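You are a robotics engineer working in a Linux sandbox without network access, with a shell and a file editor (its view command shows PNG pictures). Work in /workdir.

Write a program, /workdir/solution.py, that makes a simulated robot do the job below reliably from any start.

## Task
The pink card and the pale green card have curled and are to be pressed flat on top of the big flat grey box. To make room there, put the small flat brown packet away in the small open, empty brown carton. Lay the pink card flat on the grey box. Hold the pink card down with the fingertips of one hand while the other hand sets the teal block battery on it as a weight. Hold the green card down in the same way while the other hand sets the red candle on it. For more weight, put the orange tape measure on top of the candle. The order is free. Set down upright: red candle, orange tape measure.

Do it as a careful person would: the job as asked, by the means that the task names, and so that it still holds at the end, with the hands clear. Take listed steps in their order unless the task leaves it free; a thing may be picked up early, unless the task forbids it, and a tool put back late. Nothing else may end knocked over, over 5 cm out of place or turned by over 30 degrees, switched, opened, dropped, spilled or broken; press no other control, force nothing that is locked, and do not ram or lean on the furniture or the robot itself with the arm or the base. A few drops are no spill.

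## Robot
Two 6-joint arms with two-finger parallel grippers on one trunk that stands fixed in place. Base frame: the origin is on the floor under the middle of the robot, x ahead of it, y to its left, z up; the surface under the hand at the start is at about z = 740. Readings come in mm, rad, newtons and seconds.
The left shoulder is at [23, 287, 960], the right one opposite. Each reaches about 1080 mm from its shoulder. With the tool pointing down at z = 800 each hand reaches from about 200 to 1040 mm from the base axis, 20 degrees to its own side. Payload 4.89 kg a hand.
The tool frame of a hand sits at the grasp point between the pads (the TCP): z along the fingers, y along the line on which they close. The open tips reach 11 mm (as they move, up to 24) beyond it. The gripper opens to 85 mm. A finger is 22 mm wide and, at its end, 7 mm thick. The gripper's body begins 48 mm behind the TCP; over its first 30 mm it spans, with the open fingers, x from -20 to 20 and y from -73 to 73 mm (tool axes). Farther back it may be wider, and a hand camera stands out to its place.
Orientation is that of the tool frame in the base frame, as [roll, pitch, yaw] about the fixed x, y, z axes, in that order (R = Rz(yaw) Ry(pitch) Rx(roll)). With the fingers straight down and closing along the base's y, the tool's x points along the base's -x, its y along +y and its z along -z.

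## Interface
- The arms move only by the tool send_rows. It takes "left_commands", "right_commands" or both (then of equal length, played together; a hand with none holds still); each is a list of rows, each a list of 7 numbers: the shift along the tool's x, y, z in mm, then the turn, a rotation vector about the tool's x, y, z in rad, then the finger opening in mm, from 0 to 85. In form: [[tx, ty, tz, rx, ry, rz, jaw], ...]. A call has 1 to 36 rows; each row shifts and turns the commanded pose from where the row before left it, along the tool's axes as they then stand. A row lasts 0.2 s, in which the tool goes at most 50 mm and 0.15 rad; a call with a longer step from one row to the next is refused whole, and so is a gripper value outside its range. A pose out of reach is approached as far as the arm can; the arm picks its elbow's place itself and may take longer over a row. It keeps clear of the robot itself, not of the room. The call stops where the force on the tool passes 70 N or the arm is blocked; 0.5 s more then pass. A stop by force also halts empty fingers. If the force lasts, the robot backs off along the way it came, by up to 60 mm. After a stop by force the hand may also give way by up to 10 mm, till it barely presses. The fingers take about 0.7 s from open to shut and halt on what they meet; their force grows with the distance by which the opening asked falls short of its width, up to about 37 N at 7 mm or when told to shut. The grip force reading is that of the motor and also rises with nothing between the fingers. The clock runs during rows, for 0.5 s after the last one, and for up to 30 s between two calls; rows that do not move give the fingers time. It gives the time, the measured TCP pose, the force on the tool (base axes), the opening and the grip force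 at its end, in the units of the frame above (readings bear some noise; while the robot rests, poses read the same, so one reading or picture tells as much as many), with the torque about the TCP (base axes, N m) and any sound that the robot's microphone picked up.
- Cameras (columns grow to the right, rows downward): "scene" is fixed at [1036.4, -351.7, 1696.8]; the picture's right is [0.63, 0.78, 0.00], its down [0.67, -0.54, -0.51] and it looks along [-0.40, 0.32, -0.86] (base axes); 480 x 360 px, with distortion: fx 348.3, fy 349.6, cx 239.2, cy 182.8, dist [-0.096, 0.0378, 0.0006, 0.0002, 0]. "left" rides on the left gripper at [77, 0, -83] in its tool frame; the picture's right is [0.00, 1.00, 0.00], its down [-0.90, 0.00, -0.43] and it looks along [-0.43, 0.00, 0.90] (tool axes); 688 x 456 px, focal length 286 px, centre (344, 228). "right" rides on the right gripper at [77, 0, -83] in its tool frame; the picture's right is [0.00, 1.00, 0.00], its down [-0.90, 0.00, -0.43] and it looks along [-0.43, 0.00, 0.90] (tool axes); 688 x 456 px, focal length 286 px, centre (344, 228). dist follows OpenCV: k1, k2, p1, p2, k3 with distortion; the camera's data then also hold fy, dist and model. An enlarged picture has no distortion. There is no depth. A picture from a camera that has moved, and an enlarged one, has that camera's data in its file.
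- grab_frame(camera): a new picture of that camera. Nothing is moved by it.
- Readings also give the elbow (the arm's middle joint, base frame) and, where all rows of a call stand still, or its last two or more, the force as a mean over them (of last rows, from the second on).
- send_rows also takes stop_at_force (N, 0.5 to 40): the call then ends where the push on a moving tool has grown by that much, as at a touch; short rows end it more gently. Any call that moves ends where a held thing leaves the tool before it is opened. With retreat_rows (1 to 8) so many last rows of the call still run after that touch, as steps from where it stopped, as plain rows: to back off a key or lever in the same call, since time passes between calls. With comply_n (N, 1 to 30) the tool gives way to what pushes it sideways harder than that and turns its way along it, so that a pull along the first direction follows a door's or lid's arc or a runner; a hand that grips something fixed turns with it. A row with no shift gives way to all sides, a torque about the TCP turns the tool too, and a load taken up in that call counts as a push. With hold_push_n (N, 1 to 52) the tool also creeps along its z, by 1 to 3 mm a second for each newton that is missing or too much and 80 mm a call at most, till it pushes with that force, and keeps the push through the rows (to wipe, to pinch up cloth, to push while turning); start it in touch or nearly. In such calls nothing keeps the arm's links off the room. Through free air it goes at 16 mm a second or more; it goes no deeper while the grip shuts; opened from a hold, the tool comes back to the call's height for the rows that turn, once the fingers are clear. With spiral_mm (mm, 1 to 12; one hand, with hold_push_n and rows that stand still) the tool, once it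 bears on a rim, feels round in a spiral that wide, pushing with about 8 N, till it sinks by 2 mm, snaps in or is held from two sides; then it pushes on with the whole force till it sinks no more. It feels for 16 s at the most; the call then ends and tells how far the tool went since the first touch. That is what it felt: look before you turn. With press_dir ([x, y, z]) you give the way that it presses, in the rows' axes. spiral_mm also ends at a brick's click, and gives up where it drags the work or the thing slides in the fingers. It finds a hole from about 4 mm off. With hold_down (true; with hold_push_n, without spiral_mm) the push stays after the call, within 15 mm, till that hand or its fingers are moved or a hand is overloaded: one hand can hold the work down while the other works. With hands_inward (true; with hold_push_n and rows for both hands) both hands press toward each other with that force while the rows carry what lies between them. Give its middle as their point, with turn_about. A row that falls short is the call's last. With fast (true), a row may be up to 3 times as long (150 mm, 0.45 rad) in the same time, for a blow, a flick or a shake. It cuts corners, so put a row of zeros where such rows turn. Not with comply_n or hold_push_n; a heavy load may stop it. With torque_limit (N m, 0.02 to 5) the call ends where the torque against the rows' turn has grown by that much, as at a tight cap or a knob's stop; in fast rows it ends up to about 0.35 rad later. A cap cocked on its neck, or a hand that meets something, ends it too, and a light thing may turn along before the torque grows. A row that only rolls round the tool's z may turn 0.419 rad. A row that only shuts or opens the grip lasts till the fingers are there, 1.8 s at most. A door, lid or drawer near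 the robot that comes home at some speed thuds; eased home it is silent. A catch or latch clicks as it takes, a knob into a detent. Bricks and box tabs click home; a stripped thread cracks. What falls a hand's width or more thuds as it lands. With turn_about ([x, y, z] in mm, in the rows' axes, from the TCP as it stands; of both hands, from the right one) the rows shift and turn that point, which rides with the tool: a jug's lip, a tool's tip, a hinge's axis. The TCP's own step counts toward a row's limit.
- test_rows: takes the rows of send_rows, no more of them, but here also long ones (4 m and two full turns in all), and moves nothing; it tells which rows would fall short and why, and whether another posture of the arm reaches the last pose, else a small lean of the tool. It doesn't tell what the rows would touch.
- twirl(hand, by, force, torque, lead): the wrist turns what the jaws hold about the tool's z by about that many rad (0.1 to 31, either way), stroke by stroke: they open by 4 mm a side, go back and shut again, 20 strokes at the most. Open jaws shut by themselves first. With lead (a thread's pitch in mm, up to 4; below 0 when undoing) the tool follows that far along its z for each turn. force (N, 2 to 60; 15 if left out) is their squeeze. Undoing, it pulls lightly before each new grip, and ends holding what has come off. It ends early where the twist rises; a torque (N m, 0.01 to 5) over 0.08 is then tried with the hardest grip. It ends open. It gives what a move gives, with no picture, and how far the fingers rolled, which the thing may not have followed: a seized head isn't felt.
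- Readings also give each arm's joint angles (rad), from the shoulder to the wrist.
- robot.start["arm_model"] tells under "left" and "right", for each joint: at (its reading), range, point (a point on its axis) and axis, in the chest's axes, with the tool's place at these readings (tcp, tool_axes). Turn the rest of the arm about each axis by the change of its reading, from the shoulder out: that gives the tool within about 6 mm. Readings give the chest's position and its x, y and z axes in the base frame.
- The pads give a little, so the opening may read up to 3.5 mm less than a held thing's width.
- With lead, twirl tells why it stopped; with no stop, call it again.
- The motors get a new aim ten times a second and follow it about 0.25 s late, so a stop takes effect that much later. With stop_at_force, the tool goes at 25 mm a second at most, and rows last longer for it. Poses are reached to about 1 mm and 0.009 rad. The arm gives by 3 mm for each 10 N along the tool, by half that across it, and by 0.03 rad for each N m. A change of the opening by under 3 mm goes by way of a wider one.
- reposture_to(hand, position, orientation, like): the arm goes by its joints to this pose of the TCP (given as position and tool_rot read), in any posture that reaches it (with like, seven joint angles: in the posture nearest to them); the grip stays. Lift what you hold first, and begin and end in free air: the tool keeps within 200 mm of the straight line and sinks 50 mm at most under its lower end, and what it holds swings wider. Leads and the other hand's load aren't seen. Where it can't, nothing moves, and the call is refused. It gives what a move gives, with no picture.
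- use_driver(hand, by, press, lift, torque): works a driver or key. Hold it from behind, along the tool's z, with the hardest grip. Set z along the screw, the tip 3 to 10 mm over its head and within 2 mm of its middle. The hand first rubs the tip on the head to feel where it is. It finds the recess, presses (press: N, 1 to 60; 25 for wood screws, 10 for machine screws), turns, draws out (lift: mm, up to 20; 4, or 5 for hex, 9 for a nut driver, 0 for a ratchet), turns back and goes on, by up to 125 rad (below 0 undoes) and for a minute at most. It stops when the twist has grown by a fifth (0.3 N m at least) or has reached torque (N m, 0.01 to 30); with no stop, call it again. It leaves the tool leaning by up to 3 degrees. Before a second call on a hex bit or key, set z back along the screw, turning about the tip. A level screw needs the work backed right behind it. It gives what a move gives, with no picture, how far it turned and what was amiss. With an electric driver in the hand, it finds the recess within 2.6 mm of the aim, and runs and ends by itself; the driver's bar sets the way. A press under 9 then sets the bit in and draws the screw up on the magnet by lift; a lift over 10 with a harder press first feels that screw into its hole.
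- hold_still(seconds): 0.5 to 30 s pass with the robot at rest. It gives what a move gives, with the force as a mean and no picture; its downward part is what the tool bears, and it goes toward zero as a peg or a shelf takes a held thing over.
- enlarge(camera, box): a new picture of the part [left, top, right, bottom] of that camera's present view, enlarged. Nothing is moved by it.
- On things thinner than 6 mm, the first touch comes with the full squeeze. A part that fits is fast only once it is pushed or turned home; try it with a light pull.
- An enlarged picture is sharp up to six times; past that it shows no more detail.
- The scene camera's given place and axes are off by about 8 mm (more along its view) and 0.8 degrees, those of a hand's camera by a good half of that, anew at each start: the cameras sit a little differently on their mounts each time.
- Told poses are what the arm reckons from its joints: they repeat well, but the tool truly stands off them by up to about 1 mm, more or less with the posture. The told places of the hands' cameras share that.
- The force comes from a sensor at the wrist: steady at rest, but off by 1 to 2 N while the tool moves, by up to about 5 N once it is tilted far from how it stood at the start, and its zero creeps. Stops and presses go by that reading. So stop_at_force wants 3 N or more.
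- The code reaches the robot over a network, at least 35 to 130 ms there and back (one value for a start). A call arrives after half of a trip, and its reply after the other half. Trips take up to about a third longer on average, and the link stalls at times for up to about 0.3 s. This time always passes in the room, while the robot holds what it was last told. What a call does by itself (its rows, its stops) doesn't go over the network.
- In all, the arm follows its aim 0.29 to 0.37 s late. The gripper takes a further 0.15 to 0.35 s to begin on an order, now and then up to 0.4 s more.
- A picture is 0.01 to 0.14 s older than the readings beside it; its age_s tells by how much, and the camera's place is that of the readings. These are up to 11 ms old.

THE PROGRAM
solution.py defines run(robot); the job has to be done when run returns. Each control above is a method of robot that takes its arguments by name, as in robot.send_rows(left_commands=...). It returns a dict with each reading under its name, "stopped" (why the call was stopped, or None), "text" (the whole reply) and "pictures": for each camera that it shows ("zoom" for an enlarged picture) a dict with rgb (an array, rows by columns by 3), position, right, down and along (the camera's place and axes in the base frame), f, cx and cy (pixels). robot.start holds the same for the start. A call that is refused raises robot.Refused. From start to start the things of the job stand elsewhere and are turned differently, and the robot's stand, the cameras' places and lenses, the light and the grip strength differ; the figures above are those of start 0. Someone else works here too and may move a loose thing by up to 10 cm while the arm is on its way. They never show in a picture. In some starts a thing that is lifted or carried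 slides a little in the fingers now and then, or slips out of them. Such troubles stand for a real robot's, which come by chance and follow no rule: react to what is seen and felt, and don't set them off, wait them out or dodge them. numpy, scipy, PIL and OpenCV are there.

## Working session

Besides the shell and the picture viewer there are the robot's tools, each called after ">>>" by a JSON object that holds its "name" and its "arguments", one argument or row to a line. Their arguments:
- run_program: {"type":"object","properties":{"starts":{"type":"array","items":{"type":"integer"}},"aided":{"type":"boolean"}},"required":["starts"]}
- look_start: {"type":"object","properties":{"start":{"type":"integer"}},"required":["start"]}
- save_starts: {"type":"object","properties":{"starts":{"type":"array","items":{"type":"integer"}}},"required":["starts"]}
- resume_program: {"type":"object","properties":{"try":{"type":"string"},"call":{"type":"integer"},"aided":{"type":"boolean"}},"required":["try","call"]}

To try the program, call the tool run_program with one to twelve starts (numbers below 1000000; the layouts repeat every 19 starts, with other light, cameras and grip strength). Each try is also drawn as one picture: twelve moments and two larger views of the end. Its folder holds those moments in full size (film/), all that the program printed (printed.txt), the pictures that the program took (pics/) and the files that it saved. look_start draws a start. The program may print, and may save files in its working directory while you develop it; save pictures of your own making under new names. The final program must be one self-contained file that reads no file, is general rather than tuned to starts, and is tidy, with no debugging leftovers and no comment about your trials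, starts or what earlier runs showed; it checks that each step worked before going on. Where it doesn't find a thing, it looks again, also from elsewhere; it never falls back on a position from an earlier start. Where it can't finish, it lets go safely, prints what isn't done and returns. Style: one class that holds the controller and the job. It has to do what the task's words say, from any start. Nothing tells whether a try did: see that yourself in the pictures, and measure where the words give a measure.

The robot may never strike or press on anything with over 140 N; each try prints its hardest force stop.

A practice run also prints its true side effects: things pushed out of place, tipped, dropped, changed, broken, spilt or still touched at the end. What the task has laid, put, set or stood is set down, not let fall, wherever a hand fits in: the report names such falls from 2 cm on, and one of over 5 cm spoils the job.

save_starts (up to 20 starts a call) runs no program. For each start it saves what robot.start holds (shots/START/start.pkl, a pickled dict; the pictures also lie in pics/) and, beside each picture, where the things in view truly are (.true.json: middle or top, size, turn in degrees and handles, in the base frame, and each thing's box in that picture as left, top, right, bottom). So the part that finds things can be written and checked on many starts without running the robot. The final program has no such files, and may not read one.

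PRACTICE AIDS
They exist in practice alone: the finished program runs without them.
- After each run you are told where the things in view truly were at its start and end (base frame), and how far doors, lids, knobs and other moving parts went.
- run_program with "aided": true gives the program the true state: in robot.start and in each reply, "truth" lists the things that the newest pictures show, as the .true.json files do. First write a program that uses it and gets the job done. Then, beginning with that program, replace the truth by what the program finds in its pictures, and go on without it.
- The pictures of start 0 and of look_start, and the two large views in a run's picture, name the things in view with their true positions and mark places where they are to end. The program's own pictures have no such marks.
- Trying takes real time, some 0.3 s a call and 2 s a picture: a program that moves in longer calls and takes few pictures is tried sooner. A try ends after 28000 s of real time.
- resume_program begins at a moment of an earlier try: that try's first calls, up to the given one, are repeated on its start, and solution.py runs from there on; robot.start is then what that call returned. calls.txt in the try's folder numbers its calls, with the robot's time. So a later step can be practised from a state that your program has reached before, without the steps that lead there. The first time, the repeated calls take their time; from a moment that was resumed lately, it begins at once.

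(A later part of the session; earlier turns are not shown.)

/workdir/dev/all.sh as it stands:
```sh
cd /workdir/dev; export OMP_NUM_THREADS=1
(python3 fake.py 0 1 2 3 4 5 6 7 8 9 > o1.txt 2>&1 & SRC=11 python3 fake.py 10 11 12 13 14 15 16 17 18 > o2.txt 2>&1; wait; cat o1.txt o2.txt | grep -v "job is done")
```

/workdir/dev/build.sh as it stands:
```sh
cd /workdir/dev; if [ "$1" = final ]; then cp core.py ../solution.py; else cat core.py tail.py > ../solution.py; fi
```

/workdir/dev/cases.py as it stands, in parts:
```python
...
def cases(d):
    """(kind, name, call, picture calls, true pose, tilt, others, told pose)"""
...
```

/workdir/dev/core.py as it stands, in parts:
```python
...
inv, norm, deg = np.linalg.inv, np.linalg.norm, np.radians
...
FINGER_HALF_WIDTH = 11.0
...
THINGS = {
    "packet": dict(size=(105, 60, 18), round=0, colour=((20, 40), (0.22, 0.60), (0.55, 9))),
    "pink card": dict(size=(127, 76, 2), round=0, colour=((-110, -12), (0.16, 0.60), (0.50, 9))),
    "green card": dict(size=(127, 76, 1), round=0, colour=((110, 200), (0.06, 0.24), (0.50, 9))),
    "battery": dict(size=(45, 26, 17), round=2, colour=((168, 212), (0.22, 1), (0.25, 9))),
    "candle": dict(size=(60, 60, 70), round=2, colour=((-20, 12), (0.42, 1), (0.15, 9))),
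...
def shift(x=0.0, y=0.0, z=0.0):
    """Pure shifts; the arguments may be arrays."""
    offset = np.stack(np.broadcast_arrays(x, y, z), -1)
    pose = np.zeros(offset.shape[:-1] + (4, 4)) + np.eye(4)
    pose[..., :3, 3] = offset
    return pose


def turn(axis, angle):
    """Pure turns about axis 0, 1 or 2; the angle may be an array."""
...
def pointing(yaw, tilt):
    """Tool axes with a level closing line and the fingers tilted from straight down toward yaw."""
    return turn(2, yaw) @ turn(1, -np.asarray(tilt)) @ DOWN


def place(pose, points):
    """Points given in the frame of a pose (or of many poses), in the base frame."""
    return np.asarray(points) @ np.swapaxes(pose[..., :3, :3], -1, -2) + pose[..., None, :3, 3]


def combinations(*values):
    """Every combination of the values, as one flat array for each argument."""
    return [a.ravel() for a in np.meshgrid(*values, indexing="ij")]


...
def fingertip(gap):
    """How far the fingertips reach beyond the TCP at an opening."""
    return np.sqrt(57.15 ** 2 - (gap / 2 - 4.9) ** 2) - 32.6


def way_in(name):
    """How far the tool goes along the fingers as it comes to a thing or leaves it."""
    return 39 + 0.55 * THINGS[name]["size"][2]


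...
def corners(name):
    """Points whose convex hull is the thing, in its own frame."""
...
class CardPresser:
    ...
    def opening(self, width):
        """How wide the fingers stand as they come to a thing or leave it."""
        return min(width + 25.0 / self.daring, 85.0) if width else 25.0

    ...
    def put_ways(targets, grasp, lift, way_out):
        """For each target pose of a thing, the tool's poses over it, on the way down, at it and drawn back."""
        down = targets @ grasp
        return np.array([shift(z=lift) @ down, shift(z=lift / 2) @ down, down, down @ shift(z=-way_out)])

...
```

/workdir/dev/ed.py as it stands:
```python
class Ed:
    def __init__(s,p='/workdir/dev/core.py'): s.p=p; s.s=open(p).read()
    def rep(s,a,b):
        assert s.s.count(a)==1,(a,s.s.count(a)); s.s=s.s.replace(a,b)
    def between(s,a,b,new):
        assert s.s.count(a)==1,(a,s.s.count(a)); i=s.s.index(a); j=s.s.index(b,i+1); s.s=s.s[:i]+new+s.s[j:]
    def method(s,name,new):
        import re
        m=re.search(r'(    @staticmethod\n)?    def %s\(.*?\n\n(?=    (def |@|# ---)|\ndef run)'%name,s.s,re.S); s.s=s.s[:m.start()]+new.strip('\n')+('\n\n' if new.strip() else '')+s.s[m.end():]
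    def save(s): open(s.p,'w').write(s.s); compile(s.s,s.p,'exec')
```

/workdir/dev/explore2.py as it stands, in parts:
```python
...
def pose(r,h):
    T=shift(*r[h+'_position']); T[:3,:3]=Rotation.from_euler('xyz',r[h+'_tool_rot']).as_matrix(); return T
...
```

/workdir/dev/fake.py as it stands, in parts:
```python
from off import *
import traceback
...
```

```bash
cd /workdir/dev; cat > e11.py <<'EOF'
from ed import Ed
e=Ed()
e.rep('''class CardPresser:''','''def stance(name, pose):
    """For a thing that rests on any of its sides: level axes in its own frame, and its size along them."""
    up = np.abs(pose[2, :3]).argmax()
    level = np.eye(4)[:, [(up + 1) % 3, (up + 2) % 3, up, 3]] @ np.diag([1, *[np.sign(pose[2, up])] * 2, 1])
    return level, np.abs(THINGS[name]["size"] @ level[:3, :3])


class CardPresser:''')
e.between('''        size = np.array(THINGS[name]["size"], float)
        if name == "pink card":
            raised''','''            raised = self''','''        level, size = stance(name, self.at[name])
        if name == "pink card":
''')
e.between('''        up = np.abs(self.at[name][2, :3]).argmax()''','''    def opening(''','''        tilts = [-50, -40, -30, 30, 35, 40, 50] if name == "packet" else np.arange(-60, 61, 7.5)
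        yaws = np.arange(0, 360, {"candle": 10, "packet": 180}.get(name, 90))
        yaw, tilt, higher = combinations(yaws, deg(tilts), [4, 14, 22] if THINGS[name]["size"][2] > 30 else [0])
        width, depth = np.where(np.abs(yaw % 180 - 90) > 30, size[1], size[0]), min(size[2] / 2, 12)
        cost = 0.5 * np.abs(tilt) + 0.5 * (width > size[:2].min()) + (higher / 22) ** 2 / 2
        if not level[2, 2]:
            cost[(yaw % 90 > 0) | (higher > 4)] = np.inf
            higher = 17 * (width == THINGS["candle"]["size"][2])
        height = np.maximum(3 + depth * np.cos(tilt) + FINGER_HALF_WIDTH * np.abs(np.sin(tilt)) - size[2] / 2, higher)
        along = -30 * np.sign(tilt) * np.cos(deg(yaw)) * (name == "packet")
        poses = level @ shift(along, 0, height) @ pointing(deg(yaw), tilt) @ shift(z=depth - fingertip(width.clip(0, 85)))
        return poses, width, cost

''')
e.method('stack_ways','''
    def stack_ways(self, name, grasp, base, along=0.0):
        """Ways to stand a thing on another, turned any way, this far along it from its middle.

        The battery keeps the side that it rested on; the others go upright.
        """
        level, size = stance(name, {**self.origin, **self.at}[name] if name == "battery" else np.eye(4))
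        spot = self.at[base] @ shift(along, 0, (THINGS[base]["size"][2] + size[2]) / 2)
        return self.put_ways(spot @ turn(2, deg(np.arange(0, 360, 15))) @ level.T, grasp, 45.0, way_in(name)), 0.0
''')
e.rep('''        fallen = spots[~crowded] @ shift(*-lying[:2, 3], np.abs(lying[2, :3]) @ size / 2 - lying[2, 3]) @ lying
        upright = spots[~crowded] @ shift(z=size[2] / 2)
''','''        upright, fallen = (spots[~crowded] @ shift(z=sides[2] / 2) @ level.T
                           for level, sides in (stance(name, np.eye(4)), stance(name, lying)))
''')
e.rep('''        offset, under = place(inv(self.at[base]), [self.at[name][:3, 3]])[0], np.array(THINGS[base]["size"]) / 2
        return (self.at[name][2, 2] > 0.95 and abs(offset[2] - under[2] - THINGS[name]["size"][2] / 2) < 6
                and (np.abs(offset[:2]) < under[:2] - 14).all())''','''        pose, under = inv(self.at[base]) @ self.at[name], np.array(THINGS[base]["size"]) / 2
        return ((pose[2, 2] > 0.95 or name == "battery") and abs(place(pose, corners(name))[:, 2].min() - under[2]) < 7
                and (np.abs(pose[:2, 3]) < under[:2] - 14).all())''')
e.rep('"""Whether a weight was last seen upright on the thing that it belongs on."""','"""Whether a weight was last seen standing on the thing that it belongs on."""')
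e.save()
EOF
python3 e11.py; sed -i 's/^from off import \*/from off import *\nimport warnings; warnings.simplefilter("ignore")/' fake.py; time LIE=1 bash all.sh 2>&1 | grep -v "no clear way to do" | cut -c1-230
```

```text
0 cpu 7 rt 184 (17, 'sewing', 'left', 31, 49) (13, 104, '') [185, 193, 370] 20 
1 cpu 6 rt 166 (23, 'sewing', 'left', 40, 48) (13, 103, '') [150, 236, 270] -47 R(t82 y63 F cu D1.3)
2 cpu 10 rt 211 (16, 'sewing', 'left', 24, 63) (31, 136, '') [184, 222, 368] 19 L(t37 y-48 D2.2) PARKD D[-1.  0. -0.]
3 cpu 6 rt 199 (8, 'sewing', 'left', 40, 47, [539.0, 431.0, 917.0], 12, ['approach', 'approach', 'travel', 'follow']) (34, 55, '') [159, 213, 240] 19 R(t8 y114 D2.2) PARKD D[-1.   0.1  0. ]
4 cpu 10 rt 201 (38, 'sewing', 'left', 58, 30) (9, 141, '') [184, 208, 373] 19 R(t30 y80 D2.2) PARKD D[-1.  0.  0.] R(t67 y103 cu D2.2)
Not in place: tape measure
5 cpu 6 rt 241 (12, 'sewing', 'left', 31, 80) (18, 114, '') [196, 277] 19 RESURVEY
6 cpu 6 rt 182 (17, 'sewing', 'left', 31, 49) (34, 57, '') [196, 322, 579] -18 R(t23 y-41 F cu D1.3)
7 cpu 8 rt 174 (5, 'sewing', 'right', 31, 75, [534.0, 370.0, 936.0], 12, ['approach', 'approach', 'travel', 'follow']) (26, 113, '') [194, 239, 268] -91 
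8 cpu 7 rt 216 (-12, 'sewing', 'left', 35, 67, [677.0, 803.0, 816.0], 1, ['work_on', 'weight_card', 'take', 'line']) (19, 141, '') [182, 273, 307] -3 L(t53 y67 cu D2.2) PARKD D[-1.  -0.2  0. ]
9 cpu 7 rt 177 (34, 'tower', 'right', 19, 107) (24, 103, '') [321, 224, 270] 19 R(t23 y-154 cu D1.3)
10 cpu 10 rt 181 (-4, 'tower', 'right', 12, 77, [450.0, -372.0, 1123.0], 3, ['weight_card', 'hold_down', 'touch_down', 'line']) (12, 107, '') [159, 361, 387] 19 L(t8 y-151 D1.3) R(t40 y113 D1.3) L(t83 y13 F cu D1.7)
11 cpu 9 rt 220 (10, 'sewing', 'left', 17, 67) (22, 165, '') [262, 454, 269] 19 L(t45 y102 cu D2.2) PARKD D[-0.8  0.6  0. ]
12 cpu 9 rt 193 (15, 'sewing', 'left', 16, 69) (34, 58, '') [194, 208, 335] 19 L(t45 y92 cu D2.2) PARKD D[-1.  -0.1 -0. ]
13 cpu 9 rt 234 (14, 'sewing', 'left', 19, 133) (18, 119, '') [187, 284, 339] 19 L(t7 y-133 D1.7) L(t83 y-39 F cu D1.3) R(t0 y0 D2.2) PARKD D[-1.  -0.1 -0. ]
14 cpu 10 rt 239 (20, 'sewing', 'right', 23, 90) (25, 64, '') [352, 230, 273] -53 R(t0 y0 D1.3) L(t30 y-151 cu D1.3) L(t30 y-151 cu D1.3) PARKD D[-1.  -0.2  0. ]
15 cpu 9 rt 202 (8, 'sewing', 'left', 31, 48) (34, 140, '') [185, 208, 269] 19 R(t38 y93 cu D2.2) PARKD D[-1.   0.2  0. ]
16 cpu 8 rt 177 (28, 'sewing', 'left', 31, 50) (19, 117, '') [250, 271, 247] -2 
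17 cpu 8 rt 185 (26, 'monitor', 'right', 31, 123) (17, 110, '') [159, 318, 356] 19 R(t0 y0 D2.2)
18 cpu 5 rt 160 (16, 'sewing', 'left', 40, 47) (20, 100, '') [159, 205, 240] 20 
real	1m15.832s
user	2m26.510s
sys	0m1.908s
```

```bash
cd /workdir; bash dev/build.sh; python3 -c "import solution"; rm -f log.txt texts.txt
```

```text
(no output)
```

>>> {"name": "run_program", "arguments": {
  "starts": [38,39,40,41,43,45,46,47,49,51,52,54],
  "aided": true
}}

```text
start 38: the program ran to its end; ended at 303 s after 152 calls; force stops 0; side effects: none; picture: runs/010_start38/film.png
truly, at the start (base frame, mm): flat packet middle [777.0, 34.0, 839.0], turned 177.0 degrees; small brown carton inside top [610.0, -410.0, 744.0], turned 0.0 degrees; index card middle [485.0, -150.0, 852.0], turned 0.0 degrees; box of napkin rings middle [774.0, -26.0, 785.0], turned -93.0 degrees; teal nine volt battery middle [450.0, 314.0, 748.0], turned 35.0 degrees; green index card middle [701.0, -84.0, 830.0], turned 177.0 degrees; red pillar candle middle [806.0, 231.0, 775.0], turned -124.0 degrees; orange tape measure middle [869.0, -239.0, 774.0], turned 72.0 degrees; sewing machine winder spindle middle [640.0, 404.0, 1046.0], turned to -0.0 degrees (shut 0.0, open 360.0); sewing machine bobbin winder middle [640.0, 412.0, 1043.0], slid to 0.0 (shut 0.0, open 12.0); sewing machine hand wheel middle [665.0, 341.0, 980.0], turned to -0.0 degrees (shut 0.0, open 360.0); sewing machine stitch dial middle [587.0, 423.0, 980.0], turned to 0.0 degrees (shut 0.0, open 144.0); sewing machine reverse button middle [597.0, 381.0, 875.0], slid to -0.0 (shut 0.0, open 3.0); sewing machine start and stop button middle [594.0, 426.0, 875.0], slid to -0.0 (shut 0.0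, open 3.0); sewing machine power switch middle [622.0, 345.0, 825.0], slid to 0.0 (shut 0.0, open 14.0); recipe tin lid middle [495.0, -150.0, 843.0], turned to -0.0 degrees (shut 0.0, open 100.0)
truly, at the end (base frame, mm): flat packet middle [610.0, -393.0, 775.0], turned 180.0 degrees; small brown carton inside top [610.0, -410.0, 744.0], turned 0.0 degrees; index card middle [772.0, 41.0, 831.0], turned 7.0 degrees; box of napkin rings middle [774.0, -26.0, 785.0], turned -93.0 degrees; teal nine volt battery middle [784.0, 44.0, 841.0], turned -23.0 degrees; green index card middle [701.0, -84.0, 830.0], turned 177.0 degrees; red pillar candle middle [712.0, -82.0, 866.0], turned -37.0 degrees; orange tape measure middle [712.0, -83.0, 935.0], turned 85.0 degrees; sewing machine bobbin winder middle [640.0, 412.0, 1043.0], slid to 0.0 (shut 0.0, open 12.0); sewing machine winder spindle middle [640.0, 404.0, 1046.0], turned to -0.0 degrees (shut 0.0, open 360.0); sewing machine stitch dial middle [587.0, 423.0, 980.0], turned to 0.0 degrees (shut 0.0, open 144.0); sewing machine hand wheel middle [665.0, 341.0, 980.0], turned to -0.0 degrees (shut 0.0, open 360.0); computer tower disc tray middle [526.0, -665.0, 1064.0], slid to 0.0 (shut 0.0, open 140.0); sewing machine start and stop button middle [594.0, 426.0, 875.0], slid to -0.0 (shut 0.0, open 3.0); sewing machine reverse button middle [597.0, 381.0, 875.0], slid to -0.0 (shut 0.0, open 3.0); sewing machine middle [644.0, 546.0, 908.0], turned -86.0 degrees
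truly, parts that move: sewing machine winder spindle turns from 0 (shut) to 360 (open) degrees: -0 at the start, -0 to -0 on the way, -0 at the end; sewing machine bobbin winder slides from 0 (shut) to 12 (open) mm: 0 at the start, 0 to 0 on the way, 0 at the end; sewing machine hand wheel turns from 0 (shut) to 360 (open) degrees: -0 at the start, -0 to -0 on the way, -0 at the end; sewing machine stitch dial turns from 0 (shut) to 144 (open) degrees: 0 at the start, 0 to 0 on the way, 0 at the end; sewing machine reverse button slides from 0 (shut) to 3 (open) mm: -0 at the start, -0 to -0 on the way, -0 at the end; sewing machine start and stop button slides from 0 (shut) to 3 (open) mm: -0 at the start, -0 to -0 on the way, -0 at the end; sewing machine power switch slides from 0 (shut) to 14 (open) mm: 0 at the start, 0 to 0 on the way, 0 at the end; recipe tin lid turns from 0 (shut) to 100 (open) degrees: -0 at the start, -0 to -0 on the way, -0 at the end
The job is done.

start 39: the program ran to its end; ended at 292 s after 152 calls; force stops 0; side effects: none; picture: runs/010_start39/film.png
truly, at the start (base frame, mm): flat packet middle [624.0, -90.0, 839.0], turned 3.0 degrees; small brown carton inside top [510.0, -410.0, 744.0], turned 0.0 degrees; index card middle [385.0, -150.0, 852.0], turned 0.0 degrees; box of napkin rings middle [621.0, -30.0, 785.0], turned 93.0 degrees; teal nine volt battery middle [373.0, 322.0, 748.0], turned -176.0 degrees; green index card middle [688.0, 35.0, 830.0], turned 3.0 degrees; red pillar candle middle [402.0, 18.0, 775.0], turned -39.0 degrees; orange tape measure middle [645.0, -326.0, 774.0], turned 150.0 degrees; sewing machine hand wheel middle [565.0, 341.0, 980.0], turned to -0.0 degrees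 (shut 0.0, open 360.0); sewing machine winder spindle middle [540.0, 404.0, 1046.0], turned to -0.0 degrees (shut 0.0, open 360.0); small brown carton left flap middle [446.0, -410.0, 885.0], turned to 100.1 degrees (shut 0.0, open 150.0); sewing machine bobbin winder middle [540.0, 412.0, 1043.0], slid to 0.0 (shut 0.0, open 12.0); monitor middle [920.0, -295.0, 930.0], turned -87.0 degrees; small brown carton middle [510.0, -410.0, 790.0], turned 0.0 degrees; sewing machine reverse button middle [497.0, 381.0, 875.0], slid to -0.0 (shut 0.0, open 3.0); small white box front flap middle [300.0, 159.0, 864.0], turned to 92.0 degrees (shut 0.0, open 150.0)
truly, at the end (base frame, mm): flat packet middle [510.0, -389.0, 775.0], turned 0.0 degrees; small brown carton inside top [510.0, -410.0, 744.0], turned 0.0 degrees; index card middle [633.0, -94.0, 831.0], turned 5.0 degrees; box of napkin rings middle [621.0, -30.0, 785.0], turned 93.0 degrees; teal nine volt battery middle [646.0, -93.0, 841.0], turned 109.0 degrees; green index card middle [688.0, 35.0, 830.0], turned 3.0 degrees; red pillar candle middle [700.0, 36.0, 866.0], turned -6.0 degrees; orange tape measure middle [700.0, 36.0, 935.0], turned -161.0 degrees; sewing machine winder spindle middle [540.0, 404.0, 1046.0], turned to -0.0 degrees (shut 0.0, open 360.0); sewing machine bobbin winder middle [540.0, 412.0, 1043.0], slid to 0.0 (shut 0.0, open 12.0); sewing machine stitch dial middle [487.0, 423.0, 980.0], turned to 0.0 degrees (shut 0.0, open 144.0); sewing machine hand wheel middle [565.0, 341.0, 980.0], turned to -0.0 degrees (shut 0.0, open 360.0); small brown carton left flap middle [446.0, -410.0, 885.0], turned to 100.1 degrees (shut 0.0, open 150.0); sewing machine start and stop button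 middle [494.0, 426.0, 875.0], slid to -0.0 (shut 0.0, open 3.0); sewing machine middle [544.0, 546.0, 908.0], turned -86.0 degrees; computer tower middle [577.0, -662.0, 928.0], turned -89.0 degrees
truly, parts that move: sewing machine hand wheel turns from 0 (shut) to 360 (open) degrees: -0 at the start, -0 to -0 on the way, -0 at the end; sewing machine winder spindle turns from 0 (shut) to 360 (open) degrees: -0 at the start, -0 to -0 on the way, -0 at the end; small brown carton left flap turns from 0 (shut) to 150 (open) degrees: 100.1 at the start, 100.1 to 100.1 on the way, 100.1 at the end; sewing machine bobbin winder slides from 0 (shut) to 12 (open) mm: 0 at the start, 0 to 0 on the way, 0 at the end; sewing machine reverse button slides from 0 (shut) to 3 (open) mm: -0 at the start, -0 to -0 on the way, -0 at the end; small white box front flap turns from 0 (shut) to 150 (open) degrees: 92 at the start, 92 to 92 on the way, 92 at the end; sewing machine stitch dial turns from 0 (shut) to 144 (open) degrees: 0 at the start, 0 to 0 on the way, 0 at the end; computer tower disc tray slides from 0 (shut) to 140 (open) mm: 0 at the start, 0 to 0 on the way, 0 at the end
The job is done.

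start 40: the program ran to its end; ended at 314 s after 163 calls; force stops 0; side effects: none; picture: runs/010_start40/film.png
truly, at the start (base frame, mm): flat packet middle [670.0, 50.0, 839.0], turned -90.0 degrees; small brown carton inside top [610.0, -310.0, 744.0], turned 0.0 degrees; index card middle [485.0, -50.0, 852.0], turned 0.0 degrees; box of napkin rings middle [730.0, 50.0, 785.0], turned 0.0 degrees; teal nine volt battery middle [470.0, 410.0, 748.0], turned -90.0 degrees; green index card middle [792.0, -20.0, 830.0], turned -90.0 degrees; red pillar candle middle [714.0, 233.0, 775.0], turned -158.0 degrees; orange tape measure middle [866.0, -197.0, 774.0], turned 66.0 degrees; small brown carton left flap middle [546.0, -310.0, 885.0], turned to 100.1 degrees (shut 0.0, open 150.0); small white box front flap middle [400.0, 259.0, 864.0], turned to 92.0 degrees (shut 0.0, open 150.0); recipe tin lid middle [495.0, -50.0, 843.0], turned to -0.0 degrees (shut 0.0, open 100.0); sewing machine hand wheel middle [665.0, 441.0, 980.0], turned to -0.0 degrees (shut 0.0, open 360.0); sewing machine winder spindle middle [640.0, 504.0, 1046.0], turned to -0.0 degrees (shut 0.0, open 360.0); sewing machine bobbin winder middle [640.0, 512.0, 1043.0], slid to 0.0 (shut 0.0, open 12.0); sewing machine stitch dial middle [587.0, 523.0, 980.0], turned to 0.0 degrees (shut 0.0, open 144.0); recipe tin middle [500.0, -50.0, 790.0], turned -90.0 degrees
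truly, at the end (base frame, mm): flat packet middle [610.0, -363.0, 775.0], turned 0.0 degrees; small brown carton inside top [610.0, -310.0, 744.0], turned 0.0 degrees; index card middle [709.0, 80.0, 831.0], turned 30.0 degrees; box of napkin rings middle [730.0, 50.0, 785.0], turned 0.0 degrees; teal nine volt battery middle [718.0, 87.0, 841.0], turned -135.0 degrees; green index card middle [792.0, -20.0, 830.0], turned -90.0 degrees; red pillar candle middle [793.0, -31.0, 866.0], turned -158.0 degrees; orange tape measure middle [793.0, -30.0, 935.0], turned 75.0 degrees; computer tower disc tray middle [526.0, -565.0, 1064.0], slid to 0.0 (shut 0.0, open 140.0); sewing machine winder spindle middle [640.0, 504.0, 1046.0], turned to -0.0 degrees (shut 0.0, open 360.0); sewing machine bobbin winder middle [640.0, 512.0, 1043.0], slid to 0.0 (shut 0.0, open 12.0); computer tower eject button middle [469.0, -621.0, 1042.0], slid to -0.0 (shut 0.0, open 3.0); sewing machine hand wheel middle [665.0, 441.0, 980.0], turned to -0.0 degrees (shut 0.0, open 360.0); computer tower power button middle [467.0, -566.0, 920.0], slid to -0.0 (shut 0.0, open 3.0); small brown carton left flap middle [546.0, -310.0, 885.0], turned to 100.1 degrees (shut 0.0, open 150.0); sewing machine middle [644.0, 646.0, 908.0], turned -86.0 degrees
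truly, parts that move: small brown carton left flap turns from 0 (shut) to 150 (open) degrees: 100.1 at the start, 100.1 to 100.1 on the way, 100.1 at the end; small white box front flap turns from 0 (shut) to 150 (open) degrees: 92 at the start, 92 to 92 on the way, 92 at the end; recipe tin lid turns from 0 (shut) to 100 (open) degrees: -0 at the start, -0 to -0 on the way, -0 at the end; sewing machine hand wheel turns from 0 (shut) to 360 (open) degrees: -0 at the start, -0 to -0 on the way, -0 at the end; sewing machine winder spindle turns from 0 (shut) to 360 (open) degrees: -0 at the start, -0 to -0 on the way, -0 at the end; sewing machine bobbin winder slides from 0 (shut) to 12 (open) mm: 0 at the start, 0 to 0 on the way, 0 at the end; sewing machine stitch dial turns from 0 (shut) to 144 (open) degrees: 0 at the start, 0 to 0 on the way, 0 at the end; sewing machine reverse button slides from 0 (shut) to 3 (open) mm: -0 at the start, -0 to -0 on the way, -0 at the end
The job is done.

start 41: the program ran to its end; ended at 330 s after 170 calls; force stops 0; side effects: none; picture: runs/010_start41/film.png
truly, at the start (base frame, mm): flat packet middle [620.0, 31.0, 839.0], turned -97.0 degrees; small brown carton inside top [560.0, -310.0, 744.0], turned 0.0 degrees; index card middle [435.0, -50.0, 852.0], turned 0.0 degrees; box of napkin rings middle [680.0, 23.0, 785.0], turned -7.0 degrees; teal nine volt battery middle [432.0, 429.0, 748.0], turned -2.0 degrees; green index card middle [733.0, -54.0, 830.0], turned -97.0 degrees; red pillar candle middle [732.0, 332.0, 775.0], turned -51.0 degrees; orange tape measure middle [790.0, -171.0, 774.0], turned 176.0 degrees; sewing machine hand wheel middle [615.0, 441.0, 980.0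], turned to -0.0 degrees (shut 0.0, open 360.0); sewing machine winder spindle middle [590.0, 504.0, 1046.0], turned to -0.0 degrees (shut 0.0, open 360.0); sewing machine bobbin winder middle [590.0, 512.0, 1043.0], slid to 0.0 (shut 0.0, open 12.0); sewing machine stitch dial middle [537.0, 523.0, 980.0], turned to 0.0 degrees (shut 0.0, open 144.0); small brown carton left flap middle [496.0, -310.0, 885.0], turned to 100.1 degrees (shut 0.0, open 150.0); sewing machine reverse button middle [547.0, 481.0, 875.0], slid to -0.0 (shut 0.0, open 3.0); small white box front flap middle [350.0, 259.0, 864.0], turned to 92.0 degrees (shut 0.0, open 150.0); recipe tin lid middle [445.0, -50.0, 843.0], turned to -0.0 degrees (shut 0.0, open 100.0)
truly, at the end (base frame, mm): flat packet middle [560.0, -349.0, 775.0], turned 0.0 degrees; small brown carton inside top [560.0, -310.0, 744.0], turned 0.0 degrees; index card middle [663.0, 56.0, 831.0], turned 39.0 degrees; box of napkin rings middle [680.0, 23.0, 785.0], turned -7.0 degrees; teal nine volt battery middle [673.0, 63.0, 841.0], turned -125.0 degrees; green index card middle [733.0, -55.0, 830.0], turned -97.0 degrees; red pillar candle middle [733.0, -64.0, 866.0], turned -55.0 degrees; orange tape measure middle [734.0, -65.0, 935.0], turned -173.0 degrees; computer tower disc tray middle [476.0, -565.0, 1064.0], slid to 0.0 (shut 0.0, open 140.0); sewing machine winder spindle middle [590.0, 504.0, 1046.0], turned to -0.0 degrees (shut 0.0, open 360.0); sewing machine bobbin winder middle [590.0, 512.0, 1043.0], slid to 0.0 (shut 0.0, open 12.0); computer tower eject button middle [419.0, -621.0, 1042.0], slid to -0.0 (shut 0.0, open 3.0); sewing machine hand wheel middle [615.0, 441.0, 980.0], turned to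 -0.0 degrees (shut 0.0, open 360.0); computer tower power button middle [417.0, -566.0, 920.0], slid to -0.0 (shut 0.0, open 3.0); small brown carton left flap middle [496.0, -310.0, 885.0], turned to 100.1 degrees (shut 0.0, open 150.0); computer tower middle [627.0, -562.0, 928.0], turned -89.0 degrees
truly, parts that move: sewing machine hand wheel turns from 0 (shut) to 360 (open) degrees: -0 at the start, -0 to -0 on the way, -0 at the end; sewing machine winder spindle turns from 0 (shut) to 360 (open) degrees: -0 at the start, -0 to -0 on the way, -0 at the end; sewing machine bobbin winder slides from 0 (shut) to 12 (open) mm: 0 at the start, 0 to 0 on the way, 0 at the end; sewing machine stitch dial turns from 0 (shut) to 144 (open) degrees: 0 at the start, 0 to 0 on the way, 0 at the end; small brown carton left flap turns from 0 (shut) to 150 (open) degrees: 100.1 at the start, 100.1 to 100.1 on the way, 100.1 at the end; sewing machine reverse button slides from 0 (shut) to 3 (open) mm: -0 at the start, -0 to -0 on the way, -0 at the end; small white box front flap turns from 0 (shut) to 150 (open) degrees: 92 at the start, 92 to 92 on the way, 92 at the end; recipe tin lid turns from 0 (shut) to 100 (open) degrees: -0 at the start, -0 to -0 on the way, -0 at the end
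the packet slipped out of the fingers
The job is done.

start 43: the program ran to its end; ended at 410 s after 214 calls; force stops 0; side effects: none; picture: runs/010_start43/film.png
truly, at the start (base frame, mm): flat packet middle [836.0, -5.0, 839.0], turned 177.0 degrees; small brown carton inside top [660.0, -360.0, 744.0], turned 0.0 degrees; index card middle [535.0, -100.0, 852.0], turned 0.0 degrees; box of napkin rings middle [833.0, -65.0, 785.0], turned -93.0 degrees; teal nine volt battery middle [522.0, 442.0, 748.0], turned -169.0 degrees; green index card middle [760.0, -124.0, 830.0], turned 177.0 degrees; red pillar candle middle [645.0, 254.0, 775.0], turned -129.0 degrees; orange tape measure middle [780.0, -284.0, 774.0], turned -173.0 degrees; small brown carton left flap middle [596.0, -360.0, 885.0], turned to 100.1 degrees (shut 0.0, open 150.0); small white box front flap middle [450.0, 209.0, 864.0], turned to 92.0 degrees (shut 0.0, open 150.0); recipe tin lid middle [545.0, -100.0, 843.0], turned to -0.0 degrees (shut 0.0, open 100.0); sewing machine hand wheel middle [715.0, 391.0, 980.0], turned to -0.0 degrees (shut 0.0, open 360.0); small white box middle [495.0, 215.0, 782.0], turned -82.0 degrees; sewing machine winder spindle middle [690.0, 454.0, 1046.0], turned to -0.0 degrees (shut 0.0, open 360.0); sewing machine bobbin winder middle [690.0, 462.0, 1043.0], slid to 0.0 (shut 0.0, open 12.0); sewing machine stitch dial middle [637.0, 473.0, 980.0], turned to 0.0 degrees (shut 0.0, open 144.0)
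truly, at the end (base frame, mm): flat packet middle [660.0, -408.0, 775.0], turned 180.0 degrees; small brown carton inside top [660.0, -360.0, 744.0], turned 0.0 degrees; index card middle [841.0, 46.0, 831.0], turned 2.0 degrees; box of napkin rings middle [833.0, -65.0, 785.0], turned -93.0 degrees; teal nine volt battery middle [851.0, 48.0, 841.0], turned 151.0 degrees; green index card middle [760.0, -124.0, 830.0], turned 177.0 degrees; red pillar candle middle [769.0, -127.0, 866.0], turned -110.0 degrees; orange tape measure middle [770.0, -126.0, 935.0], turned -31.0 degrees; sewing machine stitch dial middle [637.0, 473.0, 980.0], turned to 0.0 degrees (shut 0.0, open 144.0); sewing machine winder spindle middle [690.0, 454.0, 1046.0], turned to -0.0 degrees (shut 0.0, open 360.0); sewing machine bobbin winder middle [690.0, 462.0, 1043.0], slid to 0.0 (shut 0.0, open 12.0); sewing machine hand wheel middle [715.0, 391.0, 980.0], turned to -0.0 degrees (shut 0.0, open 360.0); sewing machine start and stop button middle [644.0, 476.0, 875.0], slid to -0.0 (shut 0.0, open 3.0); computer tower disc tray middle [576.0, -615.0, 1064.0], slid to 0.0 (shut 0.0, open 140.0); sewing machine reverse button middle [647.0, 431.0, 875.0], slid to -0.0 (shut 0.0, open 3.0); sewing machine middle [694.0, 596.0, 908.0], turned -86.0 degrees
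truly, parts that move: small brown carton left flap turns from 0 (shut) to 150 (open) degrees: 100.1 at the start, 100.1 to 100.1 on the way, 100.1 at the end; small white box front flap turns from 0 (shut) to 150 (open) degrees: 92 at the start, 92 to 92 on the way, 92 at the end; recipe tin lid turns from 0 (shut) to 100 (open) degrees: -0 at the start, -0 to -0 on the way, -0 at the end; sewing machine hand wheel turns from 0 (shut) to 360 (open) degrees: -0 at the start, -0 to -0 on the way, -0 at the end; sewing machine winder spindle turns from 0 (shut) to 360 (open) degrees: -0 at the start, -0 to -0 on the way, -0 at the end; sewing machine bobbin winder slides from 0 (shut) to 12 (open) mm: 0 at the start, 0 to 0 on the way, 0 at the end; sewing machine stitch dial turns from 0 (shut) to 144 (open) degrees: 0 at the start, 0 to 0 on the way, 0 at the end; computer tower disc tray slides from 0 (shut) to 140 (open) mm: 0 at the start, 0 to 0 on the way, 0 at the end
the tape measure was not gripped (stopped in row 16 (right hand): the force on the tool changed by as much as was asked; the commanded pose now lies on the row's line, as far along as the tool got)
The job is done.

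start 45: the program ran to its end; ended at 272 s after 149 calls; force stops 0; side effects: none; picture: runs/010_start45/film.png
truly, at the start (base frame, mm): flat packet middle [755.0, 44.0, 839.0], turned 80.0 degrees; small brown carton inside top [560.0, -360.0, 744.0], turned 0.0 degrees; index card middle [435.0, -100.0, 852.0], turned 0.0 degrees; box of napkin rings middle [696.0, 55.0, 785.0], turned 170.0 degrees; teal nine volt battery middle [420.0, 360.0, 748.0], turned -90.0 degrees; green index card middle [647.0, 135.0, 830.0], turned 80.0 degrees; red pillar candle middle [573.0, 273.0, 775.0], turned 67.0 degrees; orange tape measure middle [782.0, -153.0, 774.0], turned -173.0 degrees; sewing machine hand wheel middle [615.0, 391.0, 980.0], turned to -0.0 degrees (shut 0.0, open 360.0); sewing machine winder spindle middle [590.0, 454.0, 1046.0], turned to -0.0 degrees (shut 0.0, open 360.0); sewing machine bobbin winder middle [590.0, 462.0, 1043.0], slid to 0.0 (shut 0.0, open 12.0); recipe tin lid middle [445.0, -100.0, 843.0], turned to -0.0 degrees (shut 0.0, open 100.0); small brown carton left flap middle [496.0, -360.0, 885.0], turned to 100.1 degrees (shut 0.0, open 150.0); sewing machine reverse button middle [547.0, 431.0, 875.0], slid to -0.0 (shut 0.0, open 3.0); small white box front flap middle [350.0, 209.0, 864.0], turned to 92.0 degrees (shut 0.0, open 150.0); sewing machine power switch middle [572.0, 395.0, 825.0], slid to 0.0 (shut 0.0, open 14.0)
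truly, at the end (base frame, mm): flat packet middle [543.0, -413.0, 775.0], turned 6.0 degrees; small brown carton inside top [538.0, -364.0, 744.0], turned 6.0 degrees; index card middle [728.0, 18.0, 831.0], turned 38.0 degrees; box of napkin rings middle [696.0, 55.0, 785.0], turned 170.0 degrees; teal nine volt battery middle [737.0, 22.0, 841.0], turned -142.0 degrees; green index card middle [648.0, 135.0, 830.0], turned 80.0 degrees; red pillar candle middle [651.0, 144.0, 866.0], turned 72.0 degrees; orange tape measure middle [652.0, 145.0, 935.0], turned -145.0 degrees; sewing machine winder spindle middle [590.0, 454.0, 1046.0], turned to -0.0 degrees (shut 0.0, open 360.0); sewing machine bobbin winder middle [590.0, 462.0, 1043.0], slid to 0.0 (shut 0.0, open 12.0); sewing machine hand wheel middle [615.0, 391.0, 980.0], turned to -0.0 degrees (shut 0.0, open 360.0); computer tower power button middle [417.0, -616.0, 920.0], slid to -0.0 (shut 0.0, open 3.0); small brown carton left flap middle [474.0, -371.0, 885.0], turned to 100.1 degrees (shut 0.0, open 150.0); computer tower middle [627.0, -612.0, 928.0], turned -89.0 degrees; sewing machine middle [594.0, 596.0, 908.0], turned -86.0 degrees
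truly, parts that move: sewing machine hand wheel turns from 0 (shut) to 360 (open) degrees: -0 at the start, -0 to -0 on the way, -0 at the end; sewing machine winder spindle turns from 0 (shut) to 360 (open) degrees: -0 at the start, -0 to -0 on the way, -0 at the end; sewing machine bobbin winder slides from 0 (shut) to 12 (open) mm: 0 at the start, 0 to 0 on the way, 0 at the end; recipe tin lid turns from 0 (shut) to 100 (open) degrees: -0 at the start, -0 to -0 on the way, -0 at the end; small brown carton left flap turns from 0 (shut) to 150 (open) degrees: 100.1 at the start, 100.1 to 100.1 on the way, 100.1 at the end; sewing machine reverse button slides from 0 (shut) to 3 (open) mm: -0 at the start, -0 to -0 on the way, -0 at the end; small white box front flap turns from 0 (shut) to 150 (open) degrees: 92 at the start, 92 to 92 on the way, 92 at the end; sewing machine power switch slides from 0 (shut) to 14 (open) mm: 0 at the start, 0 to 0 on the way, 0 at the end
The job is done.

start 46: the program ran to its end; ended at 300 s after 158 calls; force stops 0; side effects: none; picture: runs/010_start46/film.png
truly, at the start (base frame, mm): flat packet middle [643.0, 370.0, 839.0], turned -79.0 degrees; small brown carton inside top [560.0, 40.0, 744.0], turned 0.0 degrees; index card middle [435.0, 300.0, 852.0], turned 0.0 degrees; box of napkin rings middle [702.0, 382.0, 785.0], turned 11.0 degrees; teal nine volt battery middle [420.0, 760.0, 748.0], turned -90.0 degrees; green index card middle [776.0, 325.0, 830.0], turned -79.0 degrees; red pillar candle middle [753.0, 811.0, 775.0], turned -63.0 degrees; orange tape measure middle [713.0, 152.0, 774.0], turned 11.0 degrees; computer tower disc tray middle [476.0, -215.0, 1064.0], slid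 to 0.0 (shut 0.0, open 140.0); small brown carton left flap middle [496.0, 40.0, 885.0], turned to 100.1 degrees (shut 0.0, open 150.0); small white box front flap middle [350.0, 609.0, 864.0], turned to 92.0 degrees (shut 0.0, open 150.0); computer tower power button middle [417.0, -216.0, 920.0], slid to -0.0 (shut 0.0, open 3.0); sewing machine hand wheel middle [615.0, 791.0, 980.0], turned to -0.0 degrees (shut 0.0, open 360.0); recipe tin lid middle [445.0, 300.0, 843.0], turned to -0.0 degrees (shut 0.0, open 100.0); small white box middle [395.0, 615.0, 782.0], turned -82.0 degrees; computer tower middle [627.0, -212.0, 928.0], turned -89.0 degrees
truly, at the end (base frame, mm): flat packet middle [551.0, 40.0, 788.0], turned 180.0 degrees; index card middle [635.0, 366.0, 831.0], turned -74.0 degrees; box of napkin rings middle [702.0, 382.0, 785.0], turned 11.0 degrees; teal nine volt battery middle [630.0, 375.0, 841.0], turned -134.0 degrees; green index card middle [776.0, 325.0, 830.0], turned -79.0 degrees; red pillar candle middle [775.0, 336.0, 866.0], turned 133.0 degrees; orange tape measure middle [775.0, 335.0, 935.0], turned 26.0 degrees; computer tower eject button middle [419.0, -271.0, 1042.0], slid to -0.0 (shut 0.0, open 3.0); computer tower disc tray middle [476.0, -215.0, 1064.0], slid to 0.0 (shut 0.0, open 140.0); computer tower power button middle [417.0, -216.0, 920.0], slid to -0.0 (shut 0.0, open 3.0); small white box front flap middle [350.0, 609.0, 864.0], turned to 92.0 degrees (shut 0.0, open 150.0); sewing machine hand wheel middle [615.0, 791.0, 980.0], turned to -0.0 degrees (shut 0.0, open 360.0); computer tower middle [627.0, -212.0, 928.0], turned -89.0 degrees
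truly, parts that move: computer tower disc tray slides from 0 (shut) to 140 (open) mm: 0 at the start, 0 to 0 on the way, 0 at the end; small brown carton left flap turns from 0 (shut) to 150 (open) degrees: 100.1 at the start, 100.1 to 100.1 on the way, 100.1 at the end; small white box front flap turns from 0 (shut) to 150 (open) degrees: 92 at the start, 92 to 92 on the way, 92 at the end; computer tower power button slides from 0 (shut) to 3 (open) mm: -0 at the start, -0 to -0 on the way, -0 at the end; sewing machine hand wheel turns from 0 (shut) to 360 (open) degrees: -0 at the start, -0 to -0 on the way, -0 at the end; recipe tin lid turns from 0 (shut) to 100 (open) degrees: -0 at the start, -0 to -0 on the way, -0 at the end; sewing machine winder spindle turns from 0 (shut) to 360 (open) degrees: -0 at the start, -0 to -0 on the way, -0 at the end; sewing machine bobbin winder slides from 0 (shut) to 12 (open) mm: 0 at the start, 0 to 0 on the way, 0 at the end
the right arm did not arrive: stopped in row 28 (right hand): the arm was blocked; the commanded pose is now the measured one
The job is done.

start 47: the program ran to its end; ended at 278 s after 156 calls; force stops 0; side effects: none; picture: runs/010_start47/film.png
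truly, at the start (base frame, mm): flat packet middle [693.0, 26.0, 839.0], turned -90.0 degrees; small brown carton inside top [610.0, -410.0, 744.0], turned 0.0 degrees; index card middle [485.0, -150.0, 852.0], turned 0.0 degrees; box of napkin rings middle [753.0, 25.0, 785.0], turned -1.0 degrees; teal nine volt battery middle [470.0, 310.0, 748.0], turned -90.0 degrees; green index card middle [814.0, -46.0, 830.0], turned -90.0 degrees; red pillar candle middle [530.0, 45.0, 775.0], turned 2.0 degrees; orange tape measure middle [822.0, -297.0, 774.0], turned 72.0 degrees; sewing machine hand wheel middle [665.0, 341.0, 980.0], turned to -0.0 degrees (shut 0.0, open 360.0); sewing machine winder spindle middle [640.0, 404.0, 1046.0], turned to -0.0 degrees (shut 0.0, open 360.0); sewing machine bobbin winder middle [640.0, 412.0, 1043.0], slid to 0.0 (shut 0.0, open 12.0); small white box front flap middle [400.0, 159.0, 864.0], turned to 92.0 degrees (shut 0.0, open 150.0); small brown carton left flap middle [546.0, -410.0, 885.0], turned to 100.1 degrees (shut 0.0, open 150.0); sewing machine stitch dial middle [587.0, 423.0, 980.0], turned to 0.0 degrees (shut 0.0, open 144.0); sewing machine reverse button middle [597.0, 381.0, 875.0], slid to -0.0 (shut 0.0, open 3.0); sewing machine power switch middle [622.0, 345.0, 825.0], slid to 0.0 (shut 0.0, open 14.0)
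truly, at the end (base frame, mm): flat packet middle [601.0, -396.0, 789.0], turned -180.0 degrees; small brown carton inside top [610.0, -410.0, 744.0], turned 0.0 degrees; index card middle [719.0, 61.0, 831.0], turned 39.0 degrees; box of napkin rings middle [753.0, 25.0, 785.0], turned 0.0 degrees; teal nine volt battery middle [726.0, 67.0, 841.0], turned -126.0 degrees; green index card middle [815.0, -45.0, 830.0], turned -90.0 degrees; red pillar candle middle [814.0, -32.0, 866.0], turned 41.0 degrees; orange tape measure middle [814.0, -33.0, 935.0], turned 90.0 degrees; sewing machine winder spindle middle [640.0, 404.0, 1046.0], turned to -0.0 degrees (shut 0.0, open 360.0); sewing machine bobbin winder middle [640.0, 412.0, 1043.0], slid to 0.0 (shut 0.0, open 12.0); computer tower disc tray middle [526.0, -665.0, 1064.0], slid to 0.0 (shut 0.0, open 140.0); computer tower eject button middle [469.0, -721.0, 1042.0], slid to -0.0 (shut 0.0, open 3.0); sewing machine hand wheel middle [665.0, 341.0, 980.0], turned to -0.0 degrees (shut 0.0, open 360.0); small brown carton left flap middle [546.0, -410.0, 885.0], turned to 100.1 degrees (shut 0.0, open 150.0); computer tower power button middle [467.0, -666.0, 920.0], slid to -0.0 (shut 0.0, open 3.0); sewing machine middle [644.0, 546.0, 908.0], turned -86.0 degrees
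truly, parts that move: sewing machine hand wheel turns from 0 (shut) to 360 (open) degrees: -0 at the start, -0 to -0 on the way, -0 at the end; sewing machine winder spindle turns from 0 (shut) to 360 (open) degrees: -0 at the start, -0 to -0 on the way, -0 at the end; sewing machine bobbin winder slides from 0 (shut) to 12 (open) mm: 0 at the start, 0 to 0 on the way, 0 at the end; small white box front flap turns from 0 (shut) to 150 (open) degrees: 92 at the start, 92 to 92 on the way, 92 at the end; small brown carton left flap turns from 0 (shut) to 150 (open) degrees: 100.1 at the start, 100.1 to 100.1 on the way, 100.1 at the end; sewing machine stitch dial turns from 0 (shut) to 144 (open) degrees: 0 at the start, 0 to 0 on the way, 0 at the end; sewing machine reverse button slides from 0 (shut) to 3 (open) mm: -0 at the start, -0 to -0 on the way, -0 at the end; sewing machine power switch slides from 0 (shut) to 14 (open) mm: 0 at the start, 0 to 0 on the way, 0 at the end
The job is done.

start 49: the program ran to its end; ended at 443 s after 202 calls; force stops 0; side effects: none; picture: runs/010_start49/film.png
truly, at the start (base frame, mm): flat packet middle [813.0, 127.0, 839.0], turned -94.0 degrees; small brown carton inside top [560.0, -360.0, 744.0], turned 0.0 degrees; index card middle [435.0, -100.0, 852.0], turned 0.0 degrees; box of napkin rings middle [873.0, 123.0, 785.0], turned -4.0 degrees; teal nine volt battery middle [420.0, 360.0, 748.0], turned -90.0 degrees; green index card middle [930.0, 49.0, 830.0], turned -94.0 degrees; red pillar candle middle [770.0, 365.0, 775.0], turned -42.0 degrees; orange tape measure middle [575.0, -163.0, 774.0], turned 159.0 degrees; sewing machine winder spindle middle [590.0, 454.0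, 1046.0], turned to -0.0 degrees (shut 0.0, open 360.0); sewing machine bobbin winder middle [590.0, 462.0, 1043.0], slid to 0.0 (shut 0.0, open 12.0); sewing machine hand wheel middle [615.0, 391.0, 980.0], turned to -0.0 degrees (shut 0.0, open 360.0); sewing machine stitch dial middle [537.0, 473.0, 980.0], turned to 0.0 degrees (shut 0.0, open 144.0); sewing machine reverse button middle [547.0, 431.0, 875.0], slid to -0.0 (shut 0.0, open 3.0); sewing machine start and stop button middle [544.0, 476.0, 875.0], slid to -0.0 (shut 0.0, open 3.0); sewing machine power switch middle [572.0, 395.0, 825.0], slid to 0.0 (shut 0.0, open 14.0); sewing machine middle [594.0, 596.0, 908.0], turned -86.0 degrees
truly, at the end (base frame, mm): flat packet middle [552.0, -415.0, 788.0], turned 180.0 degrees; small brown carton inside top [560.0, -360.0, 744.0], turned 0.0 degrees; index card middle [855.0, 155.0, 831.0], turned 41.0 degrees; box of napkin rings middle [873.0, 123.0, 785.0], turned -4.0 degrees; teal nine volt battery middle [864.0, 161.0, 841.0], turned -139.0 degrees; green index card middle [930.0, 49.0, 830.0], turned -94.0 degrees; red pillar candle middle [931.0, 61.0, 866.0], turned -148.0 degrees; orange tape measure middle [931.0, 60.0, 935.0], turned 13.0 degrees; sewing machine winder spindle middle [590.0, 454.0, 1046.0], turned to 0.0 degrees (shut 0.0, open 360.0); sewing machine bobbin winder middle [589.0, 462.0, 1043.0], slid to 0.0 (shut 0.0, open 12.0); computer tower disc tray middle [476.0, -615.0, 1064.0], slid to 0.0 (shut 0.0, open 140.0); sewing machine hand wheel middle [614.0, 391.0, 980.0], turned to -0.0 degrees (shut 0.0, open 360.0); small brown carton left flap middle [496.0, -360.0, 885.0], turned to 100.1 degrees (shut 0.0, open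 150.0); computer tower middle [627.0, -612.0, 928.0], turned -89.0 degrees; sewing machine middle [594.0, 596.0, 908.0], turned -86.0 degrees; sewing machine power switch middle [572.0, 395.0, 825.0], slid to 0.0 (shut 0.0, open 14.0)
truly, parts that move: sewing machine winder spindle turns from 0 (shut) to 360 (open) degrees: -0 at the start, -0 to -0 on the way, 0 at the end; sewing machine bobbin winder slides from 0 (shut) to 12 (open) mm: 0 at the start, 0 to 0 on the way, 0 at the end; sewing machine hand wheel turns from 0 (shut) to 360 (open) degrees: -0 at the start, -0 to -0 on the way, -0 at the end; sewing machine stitch dial turns from 0 (shut) to 144 (open) degrees: 0 at the start, 0 to 0 on the way, 0 at the end; sewing machine reverse button slides from 0 (shut) to 3 (open) mm: -0 at the start, -0 to -0 on the way, -0 at the end; sewing machine start and stop button slides from 0 (shut) to 3 (open) mm: -0 at the start, -0 to -0 on the way, -0 at the end; sewing machine power switch slides from 0 (shut) to 14 (open) mm: 0 at the start, 0 to 0 on the way, 0 at the end; recipe tin lid turns from 0 (shut) to 100 (open) degrees: -0 at the start, -0 to -0 on the way, -0 at the end
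the candle was not gripped (stopped in row 16 (left hand): the arm was blocked (forearm on something outside); the commanded pose is now the measured one)
the tape measure slipped out of the fingers
The job is done.

start 51: the program ran to its end; ended at 350 s after 159 calls; force stops 0; side effects: none; picture: runs/010_start51/film.png
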